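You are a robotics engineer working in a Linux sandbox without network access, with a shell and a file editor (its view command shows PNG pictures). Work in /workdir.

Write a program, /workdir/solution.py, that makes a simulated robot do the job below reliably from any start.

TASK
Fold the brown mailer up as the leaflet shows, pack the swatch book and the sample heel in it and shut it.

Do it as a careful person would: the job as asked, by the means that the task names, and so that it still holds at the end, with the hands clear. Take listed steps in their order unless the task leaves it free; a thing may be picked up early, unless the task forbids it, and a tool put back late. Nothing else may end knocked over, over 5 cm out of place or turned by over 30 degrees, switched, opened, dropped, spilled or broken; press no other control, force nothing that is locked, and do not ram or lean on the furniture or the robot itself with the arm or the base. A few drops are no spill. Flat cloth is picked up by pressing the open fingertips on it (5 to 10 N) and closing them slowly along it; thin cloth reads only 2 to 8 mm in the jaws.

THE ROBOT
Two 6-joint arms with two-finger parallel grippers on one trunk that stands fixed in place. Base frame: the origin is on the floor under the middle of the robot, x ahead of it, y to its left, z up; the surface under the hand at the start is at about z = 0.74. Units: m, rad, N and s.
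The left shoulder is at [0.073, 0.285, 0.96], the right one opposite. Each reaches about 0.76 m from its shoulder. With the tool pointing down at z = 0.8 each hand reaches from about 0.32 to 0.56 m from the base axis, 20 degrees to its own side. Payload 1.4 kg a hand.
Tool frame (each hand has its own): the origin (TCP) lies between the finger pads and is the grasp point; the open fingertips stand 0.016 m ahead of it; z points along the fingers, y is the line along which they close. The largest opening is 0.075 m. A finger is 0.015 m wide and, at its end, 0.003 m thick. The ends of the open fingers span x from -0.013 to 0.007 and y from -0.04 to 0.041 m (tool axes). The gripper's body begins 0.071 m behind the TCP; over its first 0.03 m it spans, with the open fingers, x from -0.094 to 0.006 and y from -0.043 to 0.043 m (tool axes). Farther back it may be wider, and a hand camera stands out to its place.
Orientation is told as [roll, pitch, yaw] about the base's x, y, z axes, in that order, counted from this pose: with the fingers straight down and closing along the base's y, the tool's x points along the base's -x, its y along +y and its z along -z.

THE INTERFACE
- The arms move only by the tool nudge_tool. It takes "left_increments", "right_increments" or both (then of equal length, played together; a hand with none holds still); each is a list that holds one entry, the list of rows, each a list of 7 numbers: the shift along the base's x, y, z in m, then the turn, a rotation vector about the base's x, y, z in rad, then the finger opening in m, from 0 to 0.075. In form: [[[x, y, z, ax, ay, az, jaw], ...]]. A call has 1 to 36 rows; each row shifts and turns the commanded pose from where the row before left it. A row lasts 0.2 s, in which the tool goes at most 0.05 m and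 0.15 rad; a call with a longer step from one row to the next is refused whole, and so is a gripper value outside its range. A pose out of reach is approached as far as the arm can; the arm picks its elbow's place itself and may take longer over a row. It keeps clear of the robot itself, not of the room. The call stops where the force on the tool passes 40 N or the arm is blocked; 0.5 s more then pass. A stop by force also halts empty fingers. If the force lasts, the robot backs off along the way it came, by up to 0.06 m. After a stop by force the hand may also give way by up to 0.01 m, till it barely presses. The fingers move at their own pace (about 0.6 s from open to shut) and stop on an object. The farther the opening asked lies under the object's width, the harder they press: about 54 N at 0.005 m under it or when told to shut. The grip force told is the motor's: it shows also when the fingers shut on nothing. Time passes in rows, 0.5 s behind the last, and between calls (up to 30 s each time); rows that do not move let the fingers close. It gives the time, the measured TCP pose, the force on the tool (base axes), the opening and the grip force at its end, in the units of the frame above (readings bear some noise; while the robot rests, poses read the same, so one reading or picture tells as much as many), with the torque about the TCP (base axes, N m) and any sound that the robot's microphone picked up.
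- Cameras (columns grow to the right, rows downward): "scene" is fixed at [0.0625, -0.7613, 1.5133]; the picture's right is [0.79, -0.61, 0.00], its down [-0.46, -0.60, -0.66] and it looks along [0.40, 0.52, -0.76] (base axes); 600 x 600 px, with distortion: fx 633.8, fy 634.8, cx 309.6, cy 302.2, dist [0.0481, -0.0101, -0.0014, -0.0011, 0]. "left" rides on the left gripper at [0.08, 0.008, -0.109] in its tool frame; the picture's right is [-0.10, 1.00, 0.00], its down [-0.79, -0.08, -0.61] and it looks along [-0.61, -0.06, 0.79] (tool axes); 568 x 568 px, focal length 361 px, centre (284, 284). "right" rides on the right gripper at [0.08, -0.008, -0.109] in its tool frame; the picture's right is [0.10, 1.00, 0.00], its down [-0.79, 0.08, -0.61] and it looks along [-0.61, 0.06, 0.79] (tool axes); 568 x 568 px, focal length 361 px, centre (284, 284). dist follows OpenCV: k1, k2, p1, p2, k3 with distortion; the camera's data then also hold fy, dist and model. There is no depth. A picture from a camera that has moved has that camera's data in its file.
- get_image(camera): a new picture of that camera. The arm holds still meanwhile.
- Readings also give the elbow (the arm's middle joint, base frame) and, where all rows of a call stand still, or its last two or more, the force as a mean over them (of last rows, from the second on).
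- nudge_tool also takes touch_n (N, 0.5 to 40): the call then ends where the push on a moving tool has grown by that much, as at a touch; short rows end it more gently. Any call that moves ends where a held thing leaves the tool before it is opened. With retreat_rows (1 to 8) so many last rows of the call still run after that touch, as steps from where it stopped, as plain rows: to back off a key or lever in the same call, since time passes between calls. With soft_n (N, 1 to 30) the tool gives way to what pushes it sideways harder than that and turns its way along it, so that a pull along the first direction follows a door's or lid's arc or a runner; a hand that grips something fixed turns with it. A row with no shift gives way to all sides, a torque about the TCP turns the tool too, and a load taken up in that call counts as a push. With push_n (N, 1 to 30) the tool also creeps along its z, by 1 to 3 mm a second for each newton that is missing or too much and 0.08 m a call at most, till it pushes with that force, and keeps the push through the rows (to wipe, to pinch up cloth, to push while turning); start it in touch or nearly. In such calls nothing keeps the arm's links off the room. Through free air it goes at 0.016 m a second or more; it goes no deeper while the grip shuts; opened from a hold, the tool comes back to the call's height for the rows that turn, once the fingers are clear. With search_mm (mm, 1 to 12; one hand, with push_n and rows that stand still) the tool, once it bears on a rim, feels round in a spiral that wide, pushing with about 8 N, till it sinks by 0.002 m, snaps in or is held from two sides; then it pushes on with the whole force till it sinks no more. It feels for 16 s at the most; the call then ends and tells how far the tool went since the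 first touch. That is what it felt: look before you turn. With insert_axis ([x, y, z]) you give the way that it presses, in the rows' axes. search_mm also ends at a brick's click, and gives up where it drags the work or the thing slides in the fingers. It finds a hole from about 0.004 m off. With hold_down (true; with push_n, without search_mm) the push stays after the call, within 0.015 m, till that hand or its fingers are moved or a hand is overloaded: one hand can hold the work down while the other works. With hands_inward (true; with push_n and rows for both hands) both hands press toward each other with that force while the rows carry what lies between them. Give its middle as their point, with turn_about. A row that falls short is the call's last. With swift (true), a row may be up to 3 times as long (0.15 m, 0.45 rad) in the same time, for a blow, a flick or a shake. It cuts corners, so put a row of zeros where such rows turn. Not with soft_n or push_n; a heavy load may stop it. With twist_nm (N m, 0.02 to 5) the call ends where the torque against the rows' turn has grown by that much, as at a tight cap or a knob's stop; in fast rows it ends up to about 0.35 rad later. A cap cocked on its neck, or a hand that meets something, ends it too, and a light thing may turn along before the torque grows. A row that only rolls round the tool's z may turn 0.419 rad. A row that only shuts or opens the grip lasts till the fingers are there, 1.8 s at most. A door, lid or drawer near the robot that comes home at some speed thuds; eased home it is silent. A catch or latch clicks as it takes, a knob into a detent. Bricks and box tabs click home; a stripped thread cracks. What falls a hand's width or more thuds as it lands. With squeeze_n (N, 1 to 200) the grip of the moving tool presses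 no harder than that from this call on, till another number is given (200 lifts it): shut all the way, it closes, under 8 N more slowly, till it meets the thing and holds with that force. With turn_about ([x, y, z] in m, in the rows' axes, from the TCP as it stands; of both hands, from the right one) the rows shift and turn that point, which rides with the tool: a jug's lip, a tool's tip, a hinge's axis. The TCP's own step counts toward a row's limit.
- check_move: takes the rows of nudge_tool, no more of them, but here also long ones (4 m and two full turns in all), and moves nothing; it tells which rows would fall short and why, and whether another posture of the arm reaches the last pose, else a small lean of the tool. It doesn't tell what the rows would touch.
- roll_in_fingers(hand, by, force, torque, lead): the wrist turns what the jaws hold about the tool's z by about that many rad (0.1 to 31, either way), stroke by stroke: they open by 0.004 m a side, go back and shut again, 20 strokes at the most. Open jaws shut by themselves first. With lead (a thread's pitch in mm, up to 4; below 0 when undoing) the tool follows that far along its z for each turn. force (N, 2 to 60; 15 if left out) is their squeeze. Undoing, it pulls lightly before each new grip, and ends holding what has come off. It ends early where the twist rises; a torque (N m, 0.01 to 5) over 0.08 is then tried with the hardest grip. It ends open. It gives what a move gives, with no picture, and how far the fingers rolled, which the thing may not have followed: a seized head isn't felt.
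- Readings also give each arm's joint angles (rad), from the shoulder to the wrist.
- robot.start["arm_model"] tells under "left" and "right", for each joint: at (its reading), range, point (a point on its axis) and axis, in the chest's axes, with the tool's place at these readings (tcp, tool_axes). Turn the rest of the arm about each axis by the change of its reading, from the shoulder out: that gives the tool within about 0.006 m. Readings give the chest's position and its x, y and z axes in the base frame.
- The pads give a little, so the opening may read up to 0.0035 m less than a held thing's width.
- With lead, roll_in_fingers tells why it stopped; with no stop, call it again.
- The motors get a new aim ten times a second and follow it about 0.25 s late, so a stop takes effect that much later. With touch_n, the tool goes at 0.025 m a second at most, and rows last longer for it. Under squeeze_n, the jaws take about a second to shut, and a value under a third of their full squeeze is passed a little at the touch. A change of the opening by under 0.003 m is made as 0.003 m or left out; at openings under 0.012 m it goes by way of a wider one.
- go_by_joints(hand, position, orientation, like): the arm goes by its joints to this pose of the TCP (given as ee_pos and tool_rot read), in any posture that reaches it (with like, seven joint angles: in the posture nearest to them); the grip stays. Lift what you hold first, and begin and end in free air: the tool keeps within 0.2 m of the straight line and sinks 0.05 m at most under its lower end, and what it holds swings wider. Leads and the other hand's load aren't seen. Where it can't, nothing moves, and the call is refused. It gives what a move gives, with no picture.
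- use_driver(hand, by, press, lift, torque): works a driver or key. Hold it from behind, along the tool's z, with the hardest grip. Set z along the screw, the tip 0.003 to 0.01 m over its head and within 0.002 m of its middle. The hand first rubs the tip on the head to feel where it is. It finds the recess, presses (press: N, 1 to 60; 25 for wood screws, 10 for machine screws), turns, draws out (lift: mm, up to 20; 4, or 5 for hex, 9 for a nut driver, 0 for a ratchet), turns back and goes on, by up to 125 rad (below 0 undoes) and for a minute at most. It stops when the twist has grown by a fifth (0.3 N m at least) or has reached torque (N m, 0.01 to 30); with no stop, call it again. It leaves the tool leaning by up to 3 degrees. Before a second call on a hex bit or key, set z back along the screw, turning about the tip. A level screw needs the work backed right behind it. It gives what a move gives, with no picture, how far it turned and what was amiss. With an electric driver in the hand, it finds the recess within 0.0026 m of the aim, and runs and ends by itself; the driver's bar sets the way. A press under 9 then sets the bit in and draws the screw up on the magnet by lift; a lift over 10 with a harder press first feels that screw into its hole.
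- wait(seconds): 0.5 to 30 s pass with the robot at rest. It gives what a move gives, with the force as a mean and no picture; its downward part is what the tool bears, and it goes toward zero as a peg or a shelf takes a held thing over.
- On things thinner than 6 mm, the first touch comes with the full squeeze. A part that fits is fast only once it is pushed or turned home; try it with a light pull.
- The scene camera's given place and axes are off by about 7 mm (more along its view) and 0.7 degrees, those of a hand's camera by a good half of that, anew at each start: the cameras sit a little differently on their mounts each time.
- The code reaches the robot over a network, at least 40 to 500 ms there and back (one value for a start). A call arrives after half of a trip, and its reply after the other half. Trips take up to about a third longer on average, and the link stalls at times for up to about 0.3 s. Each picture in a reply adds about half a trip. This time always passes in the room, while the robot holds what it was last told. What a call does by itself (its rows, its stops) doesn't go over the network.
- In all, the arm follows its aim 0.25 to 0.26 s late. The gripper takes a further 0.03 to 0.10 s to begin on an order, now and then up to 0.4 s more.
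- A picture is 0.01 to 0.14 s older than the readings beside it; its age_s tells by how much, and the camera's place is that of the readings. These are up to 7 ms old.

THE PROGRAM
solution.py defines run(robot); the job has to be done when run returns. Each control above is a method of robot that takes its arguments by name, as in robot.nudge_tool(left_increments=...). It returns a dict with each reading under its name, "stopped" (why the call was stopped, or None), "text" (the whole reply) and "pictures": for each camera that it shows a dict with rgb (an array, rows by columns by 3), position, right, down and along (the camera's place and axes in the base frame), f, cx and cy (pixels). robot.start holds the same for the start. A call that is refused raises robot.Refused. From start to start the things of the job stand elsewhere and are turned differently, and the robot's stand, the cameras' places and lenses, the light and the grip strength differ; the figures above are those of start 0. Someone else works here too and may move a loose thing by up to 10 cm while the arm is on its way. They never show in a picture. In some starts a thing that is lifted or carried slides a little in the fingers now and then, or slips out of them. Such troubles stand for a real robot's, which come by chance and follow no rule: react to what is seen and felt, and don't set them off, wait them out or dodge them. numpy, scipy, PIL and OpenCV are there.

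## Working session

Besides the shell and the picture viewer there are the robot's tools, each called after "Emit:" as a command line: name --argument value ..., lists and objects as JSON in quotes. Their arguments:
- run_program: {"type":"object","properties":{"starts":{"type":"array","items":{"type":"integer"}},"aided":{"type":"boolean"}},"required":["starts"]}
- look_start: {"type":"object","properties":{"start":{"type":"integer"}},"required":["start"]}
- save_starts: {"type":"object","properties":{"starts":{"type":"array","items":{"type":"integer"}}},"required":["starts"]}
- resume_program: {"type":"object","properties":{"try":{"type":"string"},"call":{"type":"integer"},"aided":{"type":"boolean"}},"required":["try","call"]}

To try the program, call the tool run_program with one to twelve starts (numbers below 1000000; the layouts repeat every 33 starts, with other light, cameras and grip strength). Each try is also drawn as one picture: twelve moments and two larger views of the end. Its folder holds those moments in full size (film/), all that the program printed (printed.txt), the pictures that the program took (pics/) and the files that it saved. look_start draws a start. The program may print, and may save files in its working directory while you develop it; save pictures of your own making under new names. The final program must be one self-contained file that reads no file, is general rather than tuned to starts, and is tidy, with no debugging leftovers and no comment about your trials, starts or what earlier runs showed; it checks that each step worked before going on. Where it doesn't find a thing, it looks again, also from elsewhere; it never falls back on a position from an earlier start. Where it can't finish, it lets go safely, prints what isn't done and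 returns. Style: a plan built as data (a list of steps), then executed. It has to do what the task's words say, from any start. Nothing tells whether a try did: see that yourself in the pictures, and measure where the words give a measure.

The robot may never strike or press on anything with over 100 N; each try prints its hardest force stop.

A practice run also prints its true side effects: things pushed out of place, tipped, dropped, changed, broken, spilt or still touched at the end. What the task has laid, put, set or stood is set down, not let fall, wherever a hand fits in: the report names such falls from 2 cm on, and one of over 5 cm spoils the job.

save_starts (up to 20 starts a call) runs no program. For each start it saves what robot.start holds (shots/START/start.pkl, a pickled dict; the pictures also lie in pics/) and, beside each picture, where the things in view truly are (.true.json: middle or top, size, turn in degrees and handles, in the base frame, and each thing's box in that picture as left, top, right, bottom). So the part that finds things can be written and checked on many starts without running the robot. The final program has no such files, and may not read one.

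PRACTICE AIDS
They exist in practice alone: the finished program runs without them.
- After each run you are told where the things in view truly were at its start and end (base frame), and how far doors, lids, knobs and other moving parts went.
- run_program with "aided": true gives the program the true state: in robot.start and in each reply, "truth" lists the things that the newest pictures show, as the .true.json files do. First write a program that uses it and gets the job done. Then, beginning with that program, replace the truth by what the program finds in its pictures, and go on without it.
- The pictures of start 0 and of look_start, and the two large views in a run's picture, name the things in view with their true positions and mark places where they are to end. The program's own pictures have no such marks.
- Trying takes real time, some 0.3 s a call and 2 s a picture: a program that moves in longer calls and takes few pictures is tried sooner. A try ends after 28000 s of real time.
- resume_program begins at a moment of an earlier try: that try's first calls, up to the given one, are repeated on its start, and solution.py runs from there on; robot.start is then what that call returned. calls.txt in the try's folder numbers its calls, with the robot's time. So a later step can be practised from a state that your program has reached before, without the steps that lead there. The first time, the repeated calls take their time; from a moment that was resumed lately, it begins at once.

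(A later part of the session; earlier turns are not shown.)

```bash
cd /workdir && cat solution.py
```

```text
import sys; sys.path.insert(0, '/workdir/dev')
import rig; rig.RESUME = ('063_start5', int('0169'))
from i4 import run
```

```bash
cd /workdir && cat dev/i4.py && cat dev/i3.py
```

```text
from i3 import *
def palm(r, z, jaw, fz=0, u=10, lean=40): return r.pose((u, min(106 - jaw * 500, 100), z), (np.tan(rad(lean)), 0, -1), (-1, 0, 0), jaw, (0, 0, -fz), back=85)
def lift2(r, th, f=2.5):
    t = np.clip((th - 20) / 70, 0, 1)
    return fing(r, inner_pt(th, 26, 40, 5), (33 - 5 * t, 33 * th / 90, 0), f * nrm(th + 26), 0.052 * t, (0, 0, 1))
def strip2(g, r, rep, hl, th):
    h = r.h; n = h.name[0].upper(); H = lambda f: grip_key(hl, th, 0, 20, F=(0, -f, 0))
    g.travel({h: [corner(r, 0, rr=85, over=-60)]}); g.go(h, *corner(r, 0, rr=85, over=-12), v=0.015, hold=1)
    land(g, h); h.dz += r.tip()[2] / 1000
    g.move({h: [corner(r, 0, 0, -2, 85), corner(r, 0, 0, -2, 61), corner(r, 0, 11, -2)], hl.h: [H(0), H(0), H(5)]}, v=0.005, hold=1)
    g.move({h: [corner(r, a, 11, 1) for a in (8, 16, 26, 38, 52)]}, v=0.003, hold=6); rep('lifted')
    g.move({h: [corner(r, 40, 0, 0, 63), corner(r, 20, 0, 0, 85)], hl.h: [H(0)]}, v=0.012); g.expect(**{'inner' + n: 25})
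    g.travel({h: [fing(r, (U0, 262, 25), (35, 0, 0))]})
    g.move({h: [fing(r, (U0, 245, 5), (33, 0, 0)), fing(r, (U0, 214, 4), (33, 0, 0)), lift2(r, 0, 1)]}, v=0.012, hold=1); rep('under')
    g.expect(**{'inner' + n: 25, 'outer' + n: 90})
    g.move({h: [lift2(r, t) for t in range(15, 91, 15)]}, v=0.012, hold=1); rep(90)
    g.expect(**{'inner' + n: 90, 'top' + n: 90})
    for k in ((90, 40, 48, 40, 0, 2.5),) + ROLL[1:]: g.move({h: [roll(r, *k)]}, v=0.01, w=0.1, hold=1); rep(k[1])
    g.move({h: [clamp(r, 32, 0.042, 2), clamp(r, 24, 0.026, 1), palm(r, 17, 0.026)]}, v=0.006, hold=10); rep('down')
    g.move({h: [palm(r, 17, 0.0)]}, hold=4, squeeze_n=40); rep('shut'); print(h.gap)
    g.move({h: [palm(r, 12, 0.0, 16)]}, v=0.008, hold=4, squeeze_n=8); rep('press'); print(h.gap, h.grip)
    home(g, r, rep)
def home(g, r, rep):
    h = r.h; g.move({h: [palm(r, 12, 0.03, 10), palm(r, 12, 0.03, 20)]}, v=0.008, hold=15, squeeze_n=200); rep('home')
    g.move({h: [palm(r, 20, 0.03), palm(r, 95, 0.03, u=-30)]}, v=0.015, hold=1); rep('up'); print(g.last['text'][-150:] if 'click' in g.last['text'] else '')
def run(robot):
    g = Rig(robot); L, R = g.L, g.R; r = Side(g, L); rep = reporter(g, r); g.expect(front=90, back=90, fear=88, bear=88, outerL=90, topL=90, innerL=90)
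    home(g, r, rep); g.travel({L: [fing(r, (-60, 230, 130), (70, 30, 0))]}); park(g, L)
    T = Side(g, R, (0.465, 0), 0); ungrip(g, T, 87); park(g, R); g.pic('left')
    T = grip(g, L, 90, (0.467, 0)); g.pic('left'); r = Side(g, R); rep = reporter(g, r); rep('held')
    strip2(g, r, rep, T, 90); g.travel({R: [fing(r, (-60, 230, 130), (70, 30, 0))]}); park(g, R); g.pic('left'); g.pic('scene')
from i2 import *
import g4
U0 = g4.U0 = -8
LEAN = 35
ROLL = ((90, 35, 50, 42, 0, 2.5),) + ROLL[1:]
def corner(r, th, f=0, up=0, rr=61, over=0):
    ga = max(th / 2, th - 22)
    return r.pose((-12, 170 + rr * cs(th) + 3, rr * sn(th) - over), (0.0, 0.08, -1), (-1, 0, 0), 0.0, (0, -f * cs(ga), up - f * sn(ga)))
def lift(r, th, f=2.5):
    ps = 26; return fing(r, inner_pt(th, ps, 42, 6), (33, 30 * th / 90, 0), f * nrm(th + ps))
def roll(r, th, ps, rho, s, fa, fb):
    return r.span(outer_pt(th, rho, 2), inner_pt(th, ps, s, 2), (-1, 0, 0), fa * nrm(th), fb * nrm(th + ps), lean=rad(LEAN))
def clamp(r, z, jaw, fz=0): return r.pose((U0, min(106 - jaw * 500, 100), z), (np.tan(rad(LEAN)), 0, -1), (-1, 0, 0), jaw, (0, 0, -fz))
def touchup(g, r, rep):
    o = (33, 4, 0); P = lambda t, f, w=80: wall(r, 1, t, 100, w, o, f)
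    g.travel({r.h: [P(65, 0, 230)]}); g.move({r.h: [P(65, 0)]}); g.move({r.h: [P(80, 1), P(95, 1.5)]}, v=0.012, hold=5); rep('touch')
    g.move({r.h: [P(80, 0), P(72, 0), P(74, 0, 200)]}, v=0.02, hold=1); rep('rel')
def strip(g, r, rep, hl, th):
    h = r.h; n = h.name[0].upper(); H = lambda f: grip_key(hl, th, 0, 20, F=(0, -f, 0))
    g.travel({h: [corner(r, 0, rr=85, over=-60)]}); g.go(h, *corner(r, 0, rr=85, over=-12), v=0.015, hold=1)
    land(g, h); h.dz += r.tip()[2] / 1000
    g.move({h: [corner(r, 0, 0, -2, 85), corner(r, 0, 0, -2, 61), corner(r, 0, 11, -2)], hl.h: [H(0), H(0), H(5)]}, v=0.005, hold=1); rep('slid')
    g.move({h: [corner(r, a, 11, 1) for a in (8, 16, 26, 38, 50)]}, v=0.003, hold=1); rep('lifted')
    g.move({h: [corner(r, 40, 0, 0, 63), corner(r, 20, 0, 0, 85)], hl.h: [H(0)]}, v=0.012); g.expect(**{'inner' + n: 25})
    g.travel({h: [fing(r, (U0, 262, 25), (35, 0, 0))]})
    g.move({h: [fing(r, (U0, 245, 5), (33, 0, 0)), fing(r, (U0, 214, 4), (33, 0, 0)), lift(r, 0, 1)]}, v=0.012, hold=1); rep('under')
    g.expect(**{'inner' + n: 25, 'outer' + n: 90})
    g.move({h: [lift(r, t) for t in range(15, 91, 15)]}, v=0.012, hold=1); rep(90)
    g.expect(**{'inner' + n: 90, 'top' + n: 90})
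    for k in ROLL: g.move({h: [roll(r, *k)]}, v=0.01, w=0.1, hold=2); rep(k[1])
    g.move({h: [clamp(r, 32, 0.042, 2)]}, v=0.008, hold=1); rep('down')
    g.move({h: [clamp(r, 28, 0.025, 1)]}, v=0.004, hold=2); rep('25')
    rr = g.move({h: [clamp(r, 28, 0.0, 1)]}, v=0.004, hold=4); rep('shut'); print(h.gap, {k: v for k, v in rr.items() if 'sound' in k or 'hear' in k})
    g.move({h: [clamp(r, 28, 0.025)]}, hold=3); rep('open')
    P = clamp(r, 28, 0.025); g.move({h: [(P[0] - 0.08 * P[1][:, 2], P[1], 0.025)]}, v=0.02, hold=1); rep('up')
def run(robot):
    g = Rig(robot); L, R = g.L, g.R; all_ears(g)
    r = Side(g, L); rep = reporter(g, r); touchup(g, r, rep); g.travel({L: [fing(r, (20, 270, 90), (40, 10, 0))]})
    T = Side(g, R, (0.465, 0), 0); g.move({R: [grip_key(Side(g, R, (0.42, 0), 0), 85, 0, 1), grip_key(T, 87, 0, 1), grip_key(T, 87, 0, 20)]}, v=0.012, hold=1); g.expect((0.46, 0))
    r = Side(g, L); rep = reporter(g, r); strip(g, r, rep, T, 87); g.pic('left'); g.pic('right')
```

Emit:
resume_program --try "063_start5" --call 169 --aided true

```text
start 5: the program ran to its end; ended at 537 s after 41 calls; force stops 0; side effects: mailer front is still touched; picture: runs/064_start5/film.png
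truly, at the start (base frame, m): brown mailer middle [0.395, -0.087, 0.741], turned -88.0 degrees; swatch book middle [0.324, 0.266, 0.748], turned 124.0 degrees; brown mailer inside top [0.399, -0.087, 0.743], turned -88.0 degrees; sample heel middle [0.369, -0.461, 0.748], turned 30.0 degrees; brown mailer left front ear middle [0.297, 0.039, 0.741], turned to -0.0 degrees (shut 90.0, open 0.0); brown mailer left wall top middle [0.39, 0.083, 0.741], turned to 0.0 degrees (shut 90.0, open 0.0); brown mailer left outer wall middle [0.391, 0.048, 0.741], turned to 0.0 degrees (shut 90.0, open 0.0); brown mailer left inner wall middle [0.389, 0.117, 0.741], turned to 0.0 degrees (shut 90.0, open 0.0); brown mailer right front ear middle [0.305, -0.218, 0.741], turned to -0.0 degrees (shut 90.0, open 0.0); brown mailer left back ear middle [0.485, 0.045, 0.741], turned to 0.0 degrees (shut 90.0, open 0.0); brown mailer right outer wall middle [0.4, -0.222, 0.741], turned to 0.0 degrees (shut 90.0, open 0.0); brown mailer right wall top middle [0.401, -0.257, 0.741], turned to 0.0 degrees (shut 90.0, open 0.0); brown mailer right inner wall middle [0.402, -0.291, 0.741], turned to 0.0 degrees (shut 90.0, open 0.0); brown mailer front wall middle [0.3, -0.09, 0.741], turned to 0.0 degrees (shut 90.0, open 0.0); brown mailer right back ear middle [0.494, -0.212, 0.741], turned to 0.0 degrees (shut 90.0, open 0.0); brown mailer back wall middle [0.491, -0.084, 0.741], turned to -0.0 degrees (shut 90.0, open 0.0)
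truly, at the end (base frame, m): brown mailer middle [0.465, 0.008, 0.742], turned -90.0 degrees; swatch book middle [0.335, 0.349, 0.748], turned 179.0 degrees; brown mailer inside top [0.469, 0.008, 0.743], turned -90.0 degrees; sample heel middle [0.369, -0.461, 0.748], turned 30.0 degrees; brown mailer front wall middle [0.402, 0.008, 0.773], turned to 91.0 degrees (shut 90.0, open 0.0); brown mailer left outer wall middle [0.465, 0.112, 0.773], turned to 89.6 degrees (shut 90.0, open 0.0); brown mailer left wall top middle [0.465, 0.108, 0.804], turned to 92.3 degrees (shut 90.0, open 0.0); brown mailer back wall middle [0.53, 0.008, 0.773], turned to 88.0 degrees (shut 90.0, open 0.0); brown mailer left lid wing middle [0.535, 0.123, 0.868], turned to 1.3 degrees (shut 90.0, open 0.0); brown mailer right front ear middle [0.43, -0.093, 0.771], turned to 87.9 degrees (shut 90.0, open 0.0); brown mailer lid middle [0.535, 0.008, 0.867], turned to -1.5 degrees (shut 90.0, open 0.0); brown mailer right back ear middle [0.501, -0.094, 0.773], turned to 85.6 degrees (shut 90.0, open 0.0); brown mailer right outer wall middle [0.465, -0.115, 0.766], turned to 51.0 degrees (shut 90.0, open 0.0); brown mailer right lid wing middle [0.512, -0.082, 0.87], turned to 94.9 degrees (shut 90.0, open 0.0); brown mailer right wall top middle [0.465, -0.136, 0.794], turned to 21.5 degrees (shut 90.0, open 0.0); brown mailer right inner wall middle [0.465, -0.145, 0.827], turned to 1.8 degrees (shut 90.0, open 0.0)
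truly, parts that move: brown mailer left front ear turns from 90 (shut) to 0 (open) degrees: -0 at the start, -0 to 89.9 on the way, 89.6 at the end; brown mailer left wall top turns from 90 (shut) to 0 (open) degrees: 0 at the start, 0 to 93.4 on the way, 92.3 at the end; brown mailer left outer wall turns from 90 (shut) to 0 (open) degrees: 0 at the start, 0 to 90.4 on the way, 89.6 at the end; brown mailer left inner wall turns from 90 (shut) to 0 (open) degrees: 0 at the start, 0 to 110.6 on the way, 87.1 at the end; brown mailer right front ear turns from 90 (shut) to 0 (open) degrees: -0 at the start, -0 to 101.7 on the way, 87.9 at the end; brown mailer left back ear turns from 90 (shut) to 0 (open) degrees: 0 at the start, 0 to 89.9 on the way, 89.5 at the end; brown mailer right outer wall turns from 90 (shut) to 0 (open) degrees: 0 at the start, 0 to 90.8 on the way, 51 at the end; brown mailer right wall top turns from 90 (shut) to 0 (open) degrees: 0 at the start, 0 to 21.5 on the way, 21.5 at the end
   !! call 170 clear -0.000 trunk 0.040 {}
   note: 170 heard click, click
home [10 92  8] [  2   0 -17] bw90 fw90 lbe90 lfe90 liw87 low90 lwt93 rbe86 rfe88 rlw14 463,0,0 #170
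   !! call 171 clear -0.000 trunk 0.015 {}
up [-28  90  93] [-1  0  2] bw90 fw90 lbe90 lfe90 liw87 low90 lwt92 rbe86 rfe88 rlw14 462,0,0 #171

held [-159  326  184] [0 0 3] bw90 fw90 lbe90 lfe90 liw87 low90 lwt92 rbe85 rfe88 rlw14 463,-4,-1 #184
lifted [-12 210  43] [  0 -10  -2] bw90 fw90 lbe90 lfe90 liw87 low90 lwt92 rbe85 rfe88 rlw14 464,-4,-1 #193
under [ -9 214  14] [ 0 -1  1] bw90 fw90 lbe90 lfe90 liw87 low90 lwt92 rbe85 rfe88 rlw14 row4 464,-4,-1 #196
90 [ -2 122  76] [ 0 -9 -1] bw85 fw91 lbe90 lfe90 liw87 low90 lwt92 l-5 rbe89 rfe89 rlw35 row84 471,8,3 #197
40 [  4 116  63] [ 1 -9 -1] bw85 fw91 lbe90 lfe90 liw87 low90 lwt92 l-4 rbe89 rfe89 rlw35 row85 471,9,4 #198
65 [  6 109  67] [  2 -10  -7] bw85 fw91 lbe90 lfe90 liw87 low90 lwt92 l-8 rbe91 rfe90 rlw67 row90 471,9,3 #199
95 [  9 105  76] [  6  -8 -15] bw85 fw91 lbe90 lfe90 liw87 low90 lwt92 l-4 rbe96 rfe102 rlw98 row91 471,9,3 #200
120 [10 98 82] [  6  -5 -16] bw85 fw91 lbe90 lfe90 liw87 low90 lwt92 l-3 rbe94 rfe100 rlw138 row91 471,9,3 #201
down [ 26 110  48] [  8  -5 -14] bw86 fw91 lbe90 lfe90 liw87 low90 lwt92 l-3 rbe94 rfe96 rlw154 row91 471,9,3 #202
shut [ 27 105  40] [ 3 -3 -8] bw86 fw91 lbe90 lfe90 liw87 low90 lwt92 l-4 rbe92 rfe93 rlw156 row90 471,9,3 #203
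0.0
press [ 23 106  26] [  4  -2 -19] bw86 fw91 lbe90 lfe90 liw87 low90 lwt92 l-3 rbe92 rfe93 rlw162 row90 471,9,3 #204
0.0 16.7
home [ 12 129  10] [  2  -4 -20] bw87 fw91 lbe90 lfe90 liw87 low90 lwt92 rbe97 rfe99 rlw107 row91 471,11,3 #205
up [-31 105  92] [ 0 -2  0] bw88 fw91 lbe90 lfe90 liw87 low90 lwt92 rbe89 rfe89 rlw122 row85 465,8,0 #206

   ## call 207 {'r f:innerR': -1}
```

```bash
cd /workdir && cat dev/rig.py dev/sk.py
```

```text
import numpy as np, json, pickle
from kin import *
import col
np.set_printoptions(precision=4, suppress=True, linewidth=200)
import builtins
_print = builtins.print
def print(*a): _print(*[" ".join(map(str, x)) if isinstance(x, tuple) else x for x in a])

RESUME = ('', 0)
class Key(tuple):
    def __new__(c, t, nom):
        k = tuple.__new__(c, t); k.nom = nom; return k
class Hand:
    def __init__(s, name, start, model):
        s.name = name; s.side = 1 if name == 'left' else -1
        s.chain = Chain(model, np.array([0, 0, 0.96]))
        s.dz = 0; s.read(start); s.sync(); s.jaw = min(0.075, round(s.gap + 0.0004, 3))
    def read(s, r):
        n = s.name
        if n + '_ee_pos' not in r: return
        s.p = np.array(r[n + '_ee_pos']); s.R = from_rpy(r[n + '_tool_rot'])
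        s.q = np.array(r[n + '_joint angles'])[Chain.USED]
        s.f = np.array(r.get(n + '_mean force', r[n + '_force'])); s.gap = r[n + '_finger_gap']; s.grip = r[n + '_finger_force']
    def sync(s):
        s.cp, s.cR = s.p.copy(), s.R.copy()

class Rig:
    def __init__(s, robot):
        s.robot = robot; st = robot.start; s.fake = type(robot).__name__ == 'Fake'
        model = st.get('arm_model') or pickle.load(open('/workdir/shots/0/start.pkl', 'rb'))['arm_model']
        extra = 'left_ee_pos' not in st
        if extra: st = robot.wait(seconds=0.5)
        s.L = Hand('left', st, model['left']); s.R = Hand('right', st, model['right'])
        s.truth = {}; s.take(st); s.n = 0; s.shots = []; s.log = []; s.states = {}; s.mem = {}; s.check = False
        if RESUME[1]:
            s.states = {k: v for k, v in pickle.load(open('/workdir/runs/%s/state.pkl' % RESUME[0], 'rb')).items() if k <= RESUME[1]}
            S = s.states[RESUME[1]]; s.n = RESUME[1] + extra; s.truth = dict(S['truth']); s.mem = dict(S['mem'])
            for h in (s.L, s.R): h.cp, h.cR, h.jaw, h.dz = S[h.name]
            s.take(st)
    def save(s):
        s.states[s.n] = dict(truth=dict(s.truth), mem=dict(s.mem), **{h.name: (h.cp, h.cR, h.jaw, getattr(h, 'dz', 0)) for h in (s.L, s.R)})
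        pickle.dump(s.states, open('state.pkl', 'wb'))
    def take(s, r):
        s.L.read(r); s.R.read(r); s.last = r
        s.fresh = [t['name'].replace('brown mailer ', '') for t in r.get('truth', []) or []]
        for t in r.get('truth', []) or []: s.truth[t['name'].replace('brown mailer ', '')] = t
    def expect(s, at=None, **A):
        import blank
        if not s.fake: return
        if at: s.truth['brown mailer'].update(centre=[at[0], at[1], 0.741], yaw=-90)
        for k, n in blank.NAMES.items():
            if k in A or k[:-1] in A: s.truth.setdefault(n, {})['now'] = A.get(k, A.get(k[:-1]))
    def near(s, paths, free):
        import blank, sk
        A = {k: s.truth[n]['now'] for k, n in blank.NAMES.items() if n in s.truth}; out = {}
        for h, P in paths.items():
            S = sk.Side(s, h); N = [getattr(k, 'nom', k) for k in P if len(k) == 3 and k[0] is not None and k[1] is not None]
            for k in N[::-max(1, len(N) // 10)]:
                for n, d in blank.gaps(S, (k[0], k[1], h.jaw if k[2] is None else k[2]), A, 10, fingers=free).items(): out[h.name[0] + ' ' + n] = min(d, out.get(h.name[0] + ' ' + n, 99))
        if out: print('   ## call', s.n + 1, out)
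    def move(s, paths, v=0.035, w=0.13, hold=0, free=False, **opt):
        """paths: {hand: [(p, R, jaw), ...]}, equally long; None keeps the last value."""
        hands = list(paths); n = max(len(paths[h]) for h in hands)
        cur = {h: (h.cp, h.cR, h.jaw) for h in hands}; rows = {h: [] for h in hands}; poses = {h: [] for h in hands}
        for i in range(n):
            tgt = {}
            for h in hands:
                t = paths[h][min(i, len(paths[h]) - 1)]; t = tuple(t) + (None,) * (3 - len(t))
                tgt[h] = tuple(c if x is None else x for x, c in zip(t, cur[h]))
            d = {h: (np.array(tgt[h][0]) - cur[h][0], rotvec(tgt[h][1] @ cur[h][1].T)) for h in hands}
            k = max(1, *[int(np.ceil(max(np.linalg.norm(d[h][0]) / v, np.linalg.norm(d[h][1]) / w))) for h in hands])
            for h in hands:
                for j in range(1, k + 1):
                    jaw = cur[h][2] + (tgt[h][2] - cur[h][2]) * j / k
                    rows[h].append([*(d[h][0] / k), *(d[h][1] / k), float(np.clip(jaw, 0, 0.075))])
                    poses[h].append((cur[h][0] + d[h][0] * j / k, rot(d[h][1] * j / k) @ cur[h][1], jaw))
                cur[h] = (np.array(tgt[h][0], float), tgt[h][1], tgt[h][2])
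        for h in hands:
            rows[h] += [[0] * 6 + [rows[h][-1][6]]] * hold; poses[h] += [poses[h][-1]] * hold
        N = len(rows[hands[0]])
        s.precheck(poses, N)
        if s.fake or free: s.near(paths, free)
        if len(hands) == 1 and hasattr(s.robot, 'check_move') and s.check:
            h = hands[0]; cr = []; p, Rr = h.cp, h.cR
            for P in poses[h][-1::-max(1, N // 3)][::-1]:
                cr.append([*map(float, P[0] - p), *map(float, rotvec(P[1] @ Rr.T)), float(np.clip(P[2], 0, 0.075))]); p, Rr = P[:2]
            t = s.robot.check_move(**{h.name + '_increments': [cr]})['text']; s.n += 1; s.save()
            if 'every row' not in t: print('   CHECK', s.n, t[:150])
        for a in range(0, N, 36):
            r = s.robot.nudge_tool(**{h.name + '_increments': [[[float(x) for x in row] for row in rows[h][a:a + 36]]] for h in hands}, **opt)
            s.take(r); s.n += 1
            for h in hands: h.cp, h.cR, h.jaw = poses[h][min(N, a + 36) - 1]
            s.save()
            s.log += [(h.name, h.cp, h.cR, h.p, h.R, h.q, h.f, np.array(r[h.name + '_wrist_torque']), hold) for h in hands]
            if r['stopped']:
                print('   stopped:', r['stopped'])
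                for h in hands: h.sync()
                s.save()
                if 'touch_n' not in opt: raise RuntimeError('stopped')
                return r
            extra = [k for k in r if not (k in ('stopped', 'text', 'clock', 'truth', 'pictures') or k.startswith(('left_', 'right_', 'chest', 'stops so')) or 'joints allow' in k)]
            for k in extra: print('   note:', s.n, k[:12], str(r[k])[-130:])
            if any('short by' in str(r[k]) for k in extra): raise RuntimeError('short')
        return r
    def precheck(s, poses, N):
        q = {h: h.q for h in (s.L, s.R)}; worst = 1; bad = {}; tr = 1
        for i in sorted({*range(0, N, 2), N - 1}):
            C = []
            for h in (s.L, s.R):
                p, R, j = poses[h][i] if h in poses else (h.p, h.R, h.jaw)
                q[h], e = h.chain.ik(p, R, q[h], 25); C.append(col.caps(h.chain, q[h], j)); tr = min(tr, col.trunk(C[-1]))
                if min(q[h][4], np.pi - q[h][4]) < 0.25: bad[h.name + ' J5'] = round(q[h][4], 2)
                if e > 5e-4 and e > bad.get(h.name, (0,))[0]: bad[h.name] = (round(e, 4), i, q[h].round(2))
            worst = min(worst, col.clearance(*C))
        if worst < 0.0005 or bad or tr < 0.002: print('   !! call', s.n + 1, 'clear %.3f trunk %.3f' % (worst, tr), bad)
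    def travel(s, goals, **k):
        """goals: {hand: [pose, ...]}; between them the joints move evenly"""
        paths = {}
        for h, G in goals.items():
            q = h.chain.ik(h.cp, h.cR)[0]; jaw = h.jaw; paths[h] = []
            for p, R, j in G:
                q2, e = h.chain.ik(np.array(p), R); j = jaw if j is None else j
                if e: print('   IK travel', h.name, p, round(e, 4), q2)
                n = max(1, int(np.ceil(np.abs(q2 - q).max() / 0.12)))
                paths[h] += [(*h.chain.fk(q + (q2 - q) * i / n), jaw + (j - jaw) * i / n) for i in range(1, n + 1)]; q, jaw = q2, j
        return s.move(paths, **dict(dict(v=0.045, w=0.145, free=True), **k))
    def go(s, h, p=None, R=None, jaw=None, **k):
        return s.move({h: [(p, R, jaw)]}, **k)
    def joints(s, h, p, R, like=None):
        kw = {} if like is None else dict(like=[like[0], like[1], 0, *like[2:]])
        r = s.robot.go_by_joints(hand=h.name, position=[float(x) for x in p], orientation=[float(x) for x in to_rpy(R)], **kw)
        s.take(r); s.n += 1; h.cp, h.cR = np.array(p, float), R
        if r['stopped']: print('   stopped:', r['stopped']); h.sync()
        return r
    def pic(s, cam):
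        r = s.robot.get_image(camera=cam); s.take(r); s.n += 1
        p = r['pictures'][cam]; s.save()
        s.shots.append(dict(cam=cam, pic=p, truth=r.get('truth'), **{h.name: (h.p, h.R, h.q, h.gap) for h in (s.L, s.R)}))
        return p
    def dump(s):
        pickle.dump(s.shots, open('shots.pkl', 'wb')); pickle.dump(s.log, open('log.pkl', 'wb'))
    def say(s, tag, *hands):
        print(tag, *['| %s p %s err %s rot %.1f f %s gap %.4f' % (h.name[0], h.p, ((h.p - h.cp) * 1000).round(1), np.degrees(np.linalg.norm(rotvec(h.R @ h.cR.T))), h.f.round(1), h.gap) for h in hands])
    def angles(s):
        return ' '.join('%s=%.0f' % (''.join(w[0] for w in k.split()), t['now']) + '?' * (k not in s.fresh) for k, t in sorted(s.truth.items()) if 'now' in t and abs(t['now']) > 2.5)

CAM_P = np.array([0.08, 0, -0.109]); CAM_Z = unit([-0.61, 0, 0.79])
def look_pose(eye, at, up):
    """TCP pose that puts the hand camera at eye, looking at a point; up = where the tool's x side goes"""
    z = unit(np.array(at, float) - eye); C = frame(z, up); Ct = frame(CAM_Z, [1, 0, 0])
    R = C @ Ct.T
    return np.array(eye) - R @ CAM_P, R

Z = np.array([0, 0, 1.0])
def tcp(p, R): return np.asarray(p) - 0.016 * R[:, 2]
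def tip_of(h): return h.p + 0.016 * h.R[:, 2]
def land(g, h, reach=0.03):
    """lower the hand till it stops; leaves it just touching; returns tip position"""
    for k in range(12):
        p0 = h.p.copy(); g.go(h, h.cp - 0.005 * Z, hold=1)
        if p0[2] - h.p[2] < 0.0012 and h.p[2] - h.cp[2] > 0.005: break
    return tip_of(h)
def truth_frame(g):
    m = g.truth['brown mailer']; a = np.radians(m['yaw'] + 90)
    U = np.array([np.cos(a), np.sin(a), 0]); V = np.array([-np.sin(a), np.cos(a), 0])
    O = np.array([*m['centre'][:2], 0.74])
    return O, U, V, (lambda u, v, z: O + u * U + v * V + z * Z)

KJ = np.array([80, 75, 80, 11, 11, 10.0])
def load(h, p, R, F, at=None, q=None):
    """command that leaves the tool at (p, R) while it pushes with F at the point at"""
    q, e = h.chain.ik(p, R, h.q if q is None else q)
    if e > 1e-3: print('   IK', h.name, p, round(e, 4), q)
    F = np.asarray(F, float)
    if not F.any(): return p, R
    pm, Rm, J = h.chain.jac(q)
    at = p + 0.016 * R[:, 2] if at is None else at
    p2, R2 = h.chain.fk(q + J.T @ np.r_[F, np.cross(at - p, F)] / KJ)
    return p + p2 - pm, R2 @ Rm.T @ R

def loadw(h, p, R, loads):
    """command that leaves the tool at (p, R) while it exerts the (point, force) pairs"""
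    q, e = h.chain.ik(p, R, h.q)
    if e > 1e-3: print('   IK', h.name, p, round(e, 4), q)
    w = sum((np.r_[F, np.cross(at - p, F)] for at, F in loads), np.zeros(6))
    pm, Rm, J = h.chain.jac(q); p2, R2 = h.chain.fk(q + J.T @ w / KJ)
    return p + p2 - pm, R2 @ Rm.T @ R
from rig import *
rad = np.radians
def sn(a): return np.sin(rad(a))
def cs(a): return np.cos(rad(a))
class Side:
    """mailer frame mirrored so that +w is the hand's own side"""
    def __init__(s, g, h, O=None, yaw=None):
        if O is None:
            m = g.truth['brown mailer']; O = m['centre'][:2]; yaw = rad(m['yaw'] + 90)
        s.g, s.h = g, h; s.O = np.array([*O, 0.74]); s.dz = getattr(h, 'dz', 0)
        s.M = np.array([[np.cos(yaw), -np.sin(yaw) * h.side, 0], [np.sin(yaw), np.cos(yaw) * h.side, 0], [0, 0, 1]])
    def pose(s, tip, point=(0, 0, -1), cam=(-1, 0, 0), jaw=0.0, F=(0, 0, 0), finger=None, back=0):
        R = frame(s.M @ point, s.M @ cam); p = s.O + s.M @ (np.array(tip) / 1000) + getattr(s.h, 'dz', 0) * Z
        c = p.copy()
        if finger is not None: c = p - R[:, 1] * np.sign(R[:, 1] @ s.M @ finger) * jaw / 2
        return Key((*load(s.h, tcp(c, R), R, s.M @ np.array(F, float), at=p - back / 1000 * R[:, 2]), jaw), (tcp(c, R), R, jaw))
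    def W(s, p): return s.O + s.M @ (np.array(p, float) / 1000) + getattr(s.h, 'dz', 0) * Z
    def span(s, a, b, cam, Fa=(0, 0, 0), Fb=(0, 0, 0), jaw=None, lean=0):
        """fingertips at a and b"""
        A, B = s.W(a), s.W(b); y = unit(B - A); z = unit(-Z + y * y[2]); x = np.cross(y, z)
        if x @ s.M @ cam < 0: x, y = -x, -y
        R = np.stack([x, y, z], 1); R = rot(-y * lean) @ R
        jaw = np.linalg.norm(B - A) if jaw is None else jaw
        return Key((*loadw(s.h, tcp((A + B) / 2, R), R, [(A, s.M @ np.array(Fa, float)), (B, s.M @ np.array(Fb, float))]), jaw), (tcp((A + B) / 2, R), R, jaw))
    def wrench(s):
        h = s.h; qc, _ = h.chain.ik(h.cp, h.cR, h.q); qm, _ = h.chain.ik(h.p, h.R, h.q)
        p, R, J = h.chain.jac(qm); w = np.linalg.solve(J.T, KJ * (qc - qm))
        return (s.M.T @ w[:3]).round(1), (s.M.T @ w[3:] * h.side).round(2)
    def tip(s, finger=None):
        h = s.h; p = tip_of(h) - getattr(h, 'dz', 0) * Z
        if finger is not None: p = p + h.R[:, 1] * np.sign(h.R[:, 1] @ s.M @ finger) * h.gap / 2
        return (s.M.T @ (p - s.O) * 1000).round(1)
    def force(s):
        """force the hand exerts, from the joint deflection"""
        h = s.h; qc, _ = h.chain.ik(h.cp, h.cR, h.q); qm, _ = h.chain.ik(h.p, h.R, h.q)
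        p, R, J = h.chain.jac(qm); r = 0.016 * R[:, 2]; Jt = J[:3] + np.cross(J[3:].T, r).T
        w = np.array([.3, .3, .3, 1, 1, 1])
        return (s.M.T @ np.linalg.lstsq(Jt.T * w[:, None], KJ * (qc - qm) * w, rcond=None)[0]).round(1)
def park(g, *hands):
    g.travel({h: [([h.cp[0], h.cp[1], max(h.cp[2], 0.87)], h.cR, None), ([0.30, 0.33 * h.side, 0.95], R_DOWN, None)] for h in hands})
def mailer(g):
    m = g.truth['brown mailer']; return 'mailer %s yaw %.0f tilt %s' % (m['centre'], m['yaw'] + 90, m.get('tilt'))
def shift_book(g, to):
    L = g.L
    for k in range(2):
        b = g.truth['swatch book']; a = rad((b['yaw'] - 90) % 180 + 90); c = np.array(b['centre'])
        R = frame(-Z, [np.cos(a), np.sin(a), 0]); R2 = frame(-Z, [-1, 0, 0]); T = np.array([*to, c[2]])
        g.go(L, c + 0.06 * Z, R, 0.075, hold=1); g.pic('left')
        if np.linalg.norm(g.truth['swatch book']['centre'] - c) < 0.003: break
        print('book moved', c, g.truth['swatch book']['centre'])
    g.go(L, c + 0.011 * Z, hold=1)
    g.go(L, jaw=0.0, hold=3, squeeze_n=20); print('book gap', L.gap)
    g.move({L: [(c + 0.07 * Z,), (T + 0.07 * Z, R2), (T + 0.012 * Z,)]}, hold=2)
    g.go(L, jaw=0.075, hold=3); g.go(L, T + 0.12 * Z)
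def drag(g, to):
    m = g.truth['brown mailer']; O = np.array(m['centre'][:2]); yaw = rad(m['yaw'] + 90)
    def P(h, t, z, f):
        S = Side(g, h, O + t * (np.array(to) - O), yaw * (1 - t)); d = np.array([*unit(np.array(to) - O), 0])
        return S.pose((-20, 90, z), (0.2, -0.3, -1), (-1, 0.5, 0), 0, np.array([0, 0, -f]) + (t > 0) * 0.5 * f * (S.M.T @ d))
    H = (g.L, g.R)
    g.move({h: [P(h, 0, 100, 0), P(h, 0, 15, 0)] for h in H})
    g.move({h: [P(h, 0, 3, 0), P(h, 0, 3, 12)] for h in H}, v=0.015, hold=1)
    g.move({h: [P(h, t, 3, 12) for t in np.linspace(0.01, 1.12, 5)] for h in H}, v=0.012, hold=1)
    g.move({h: [P(h, 1.12, 3, 0), P(h, 1.12, 60, 0)] for h in H}, v=0.02)
```

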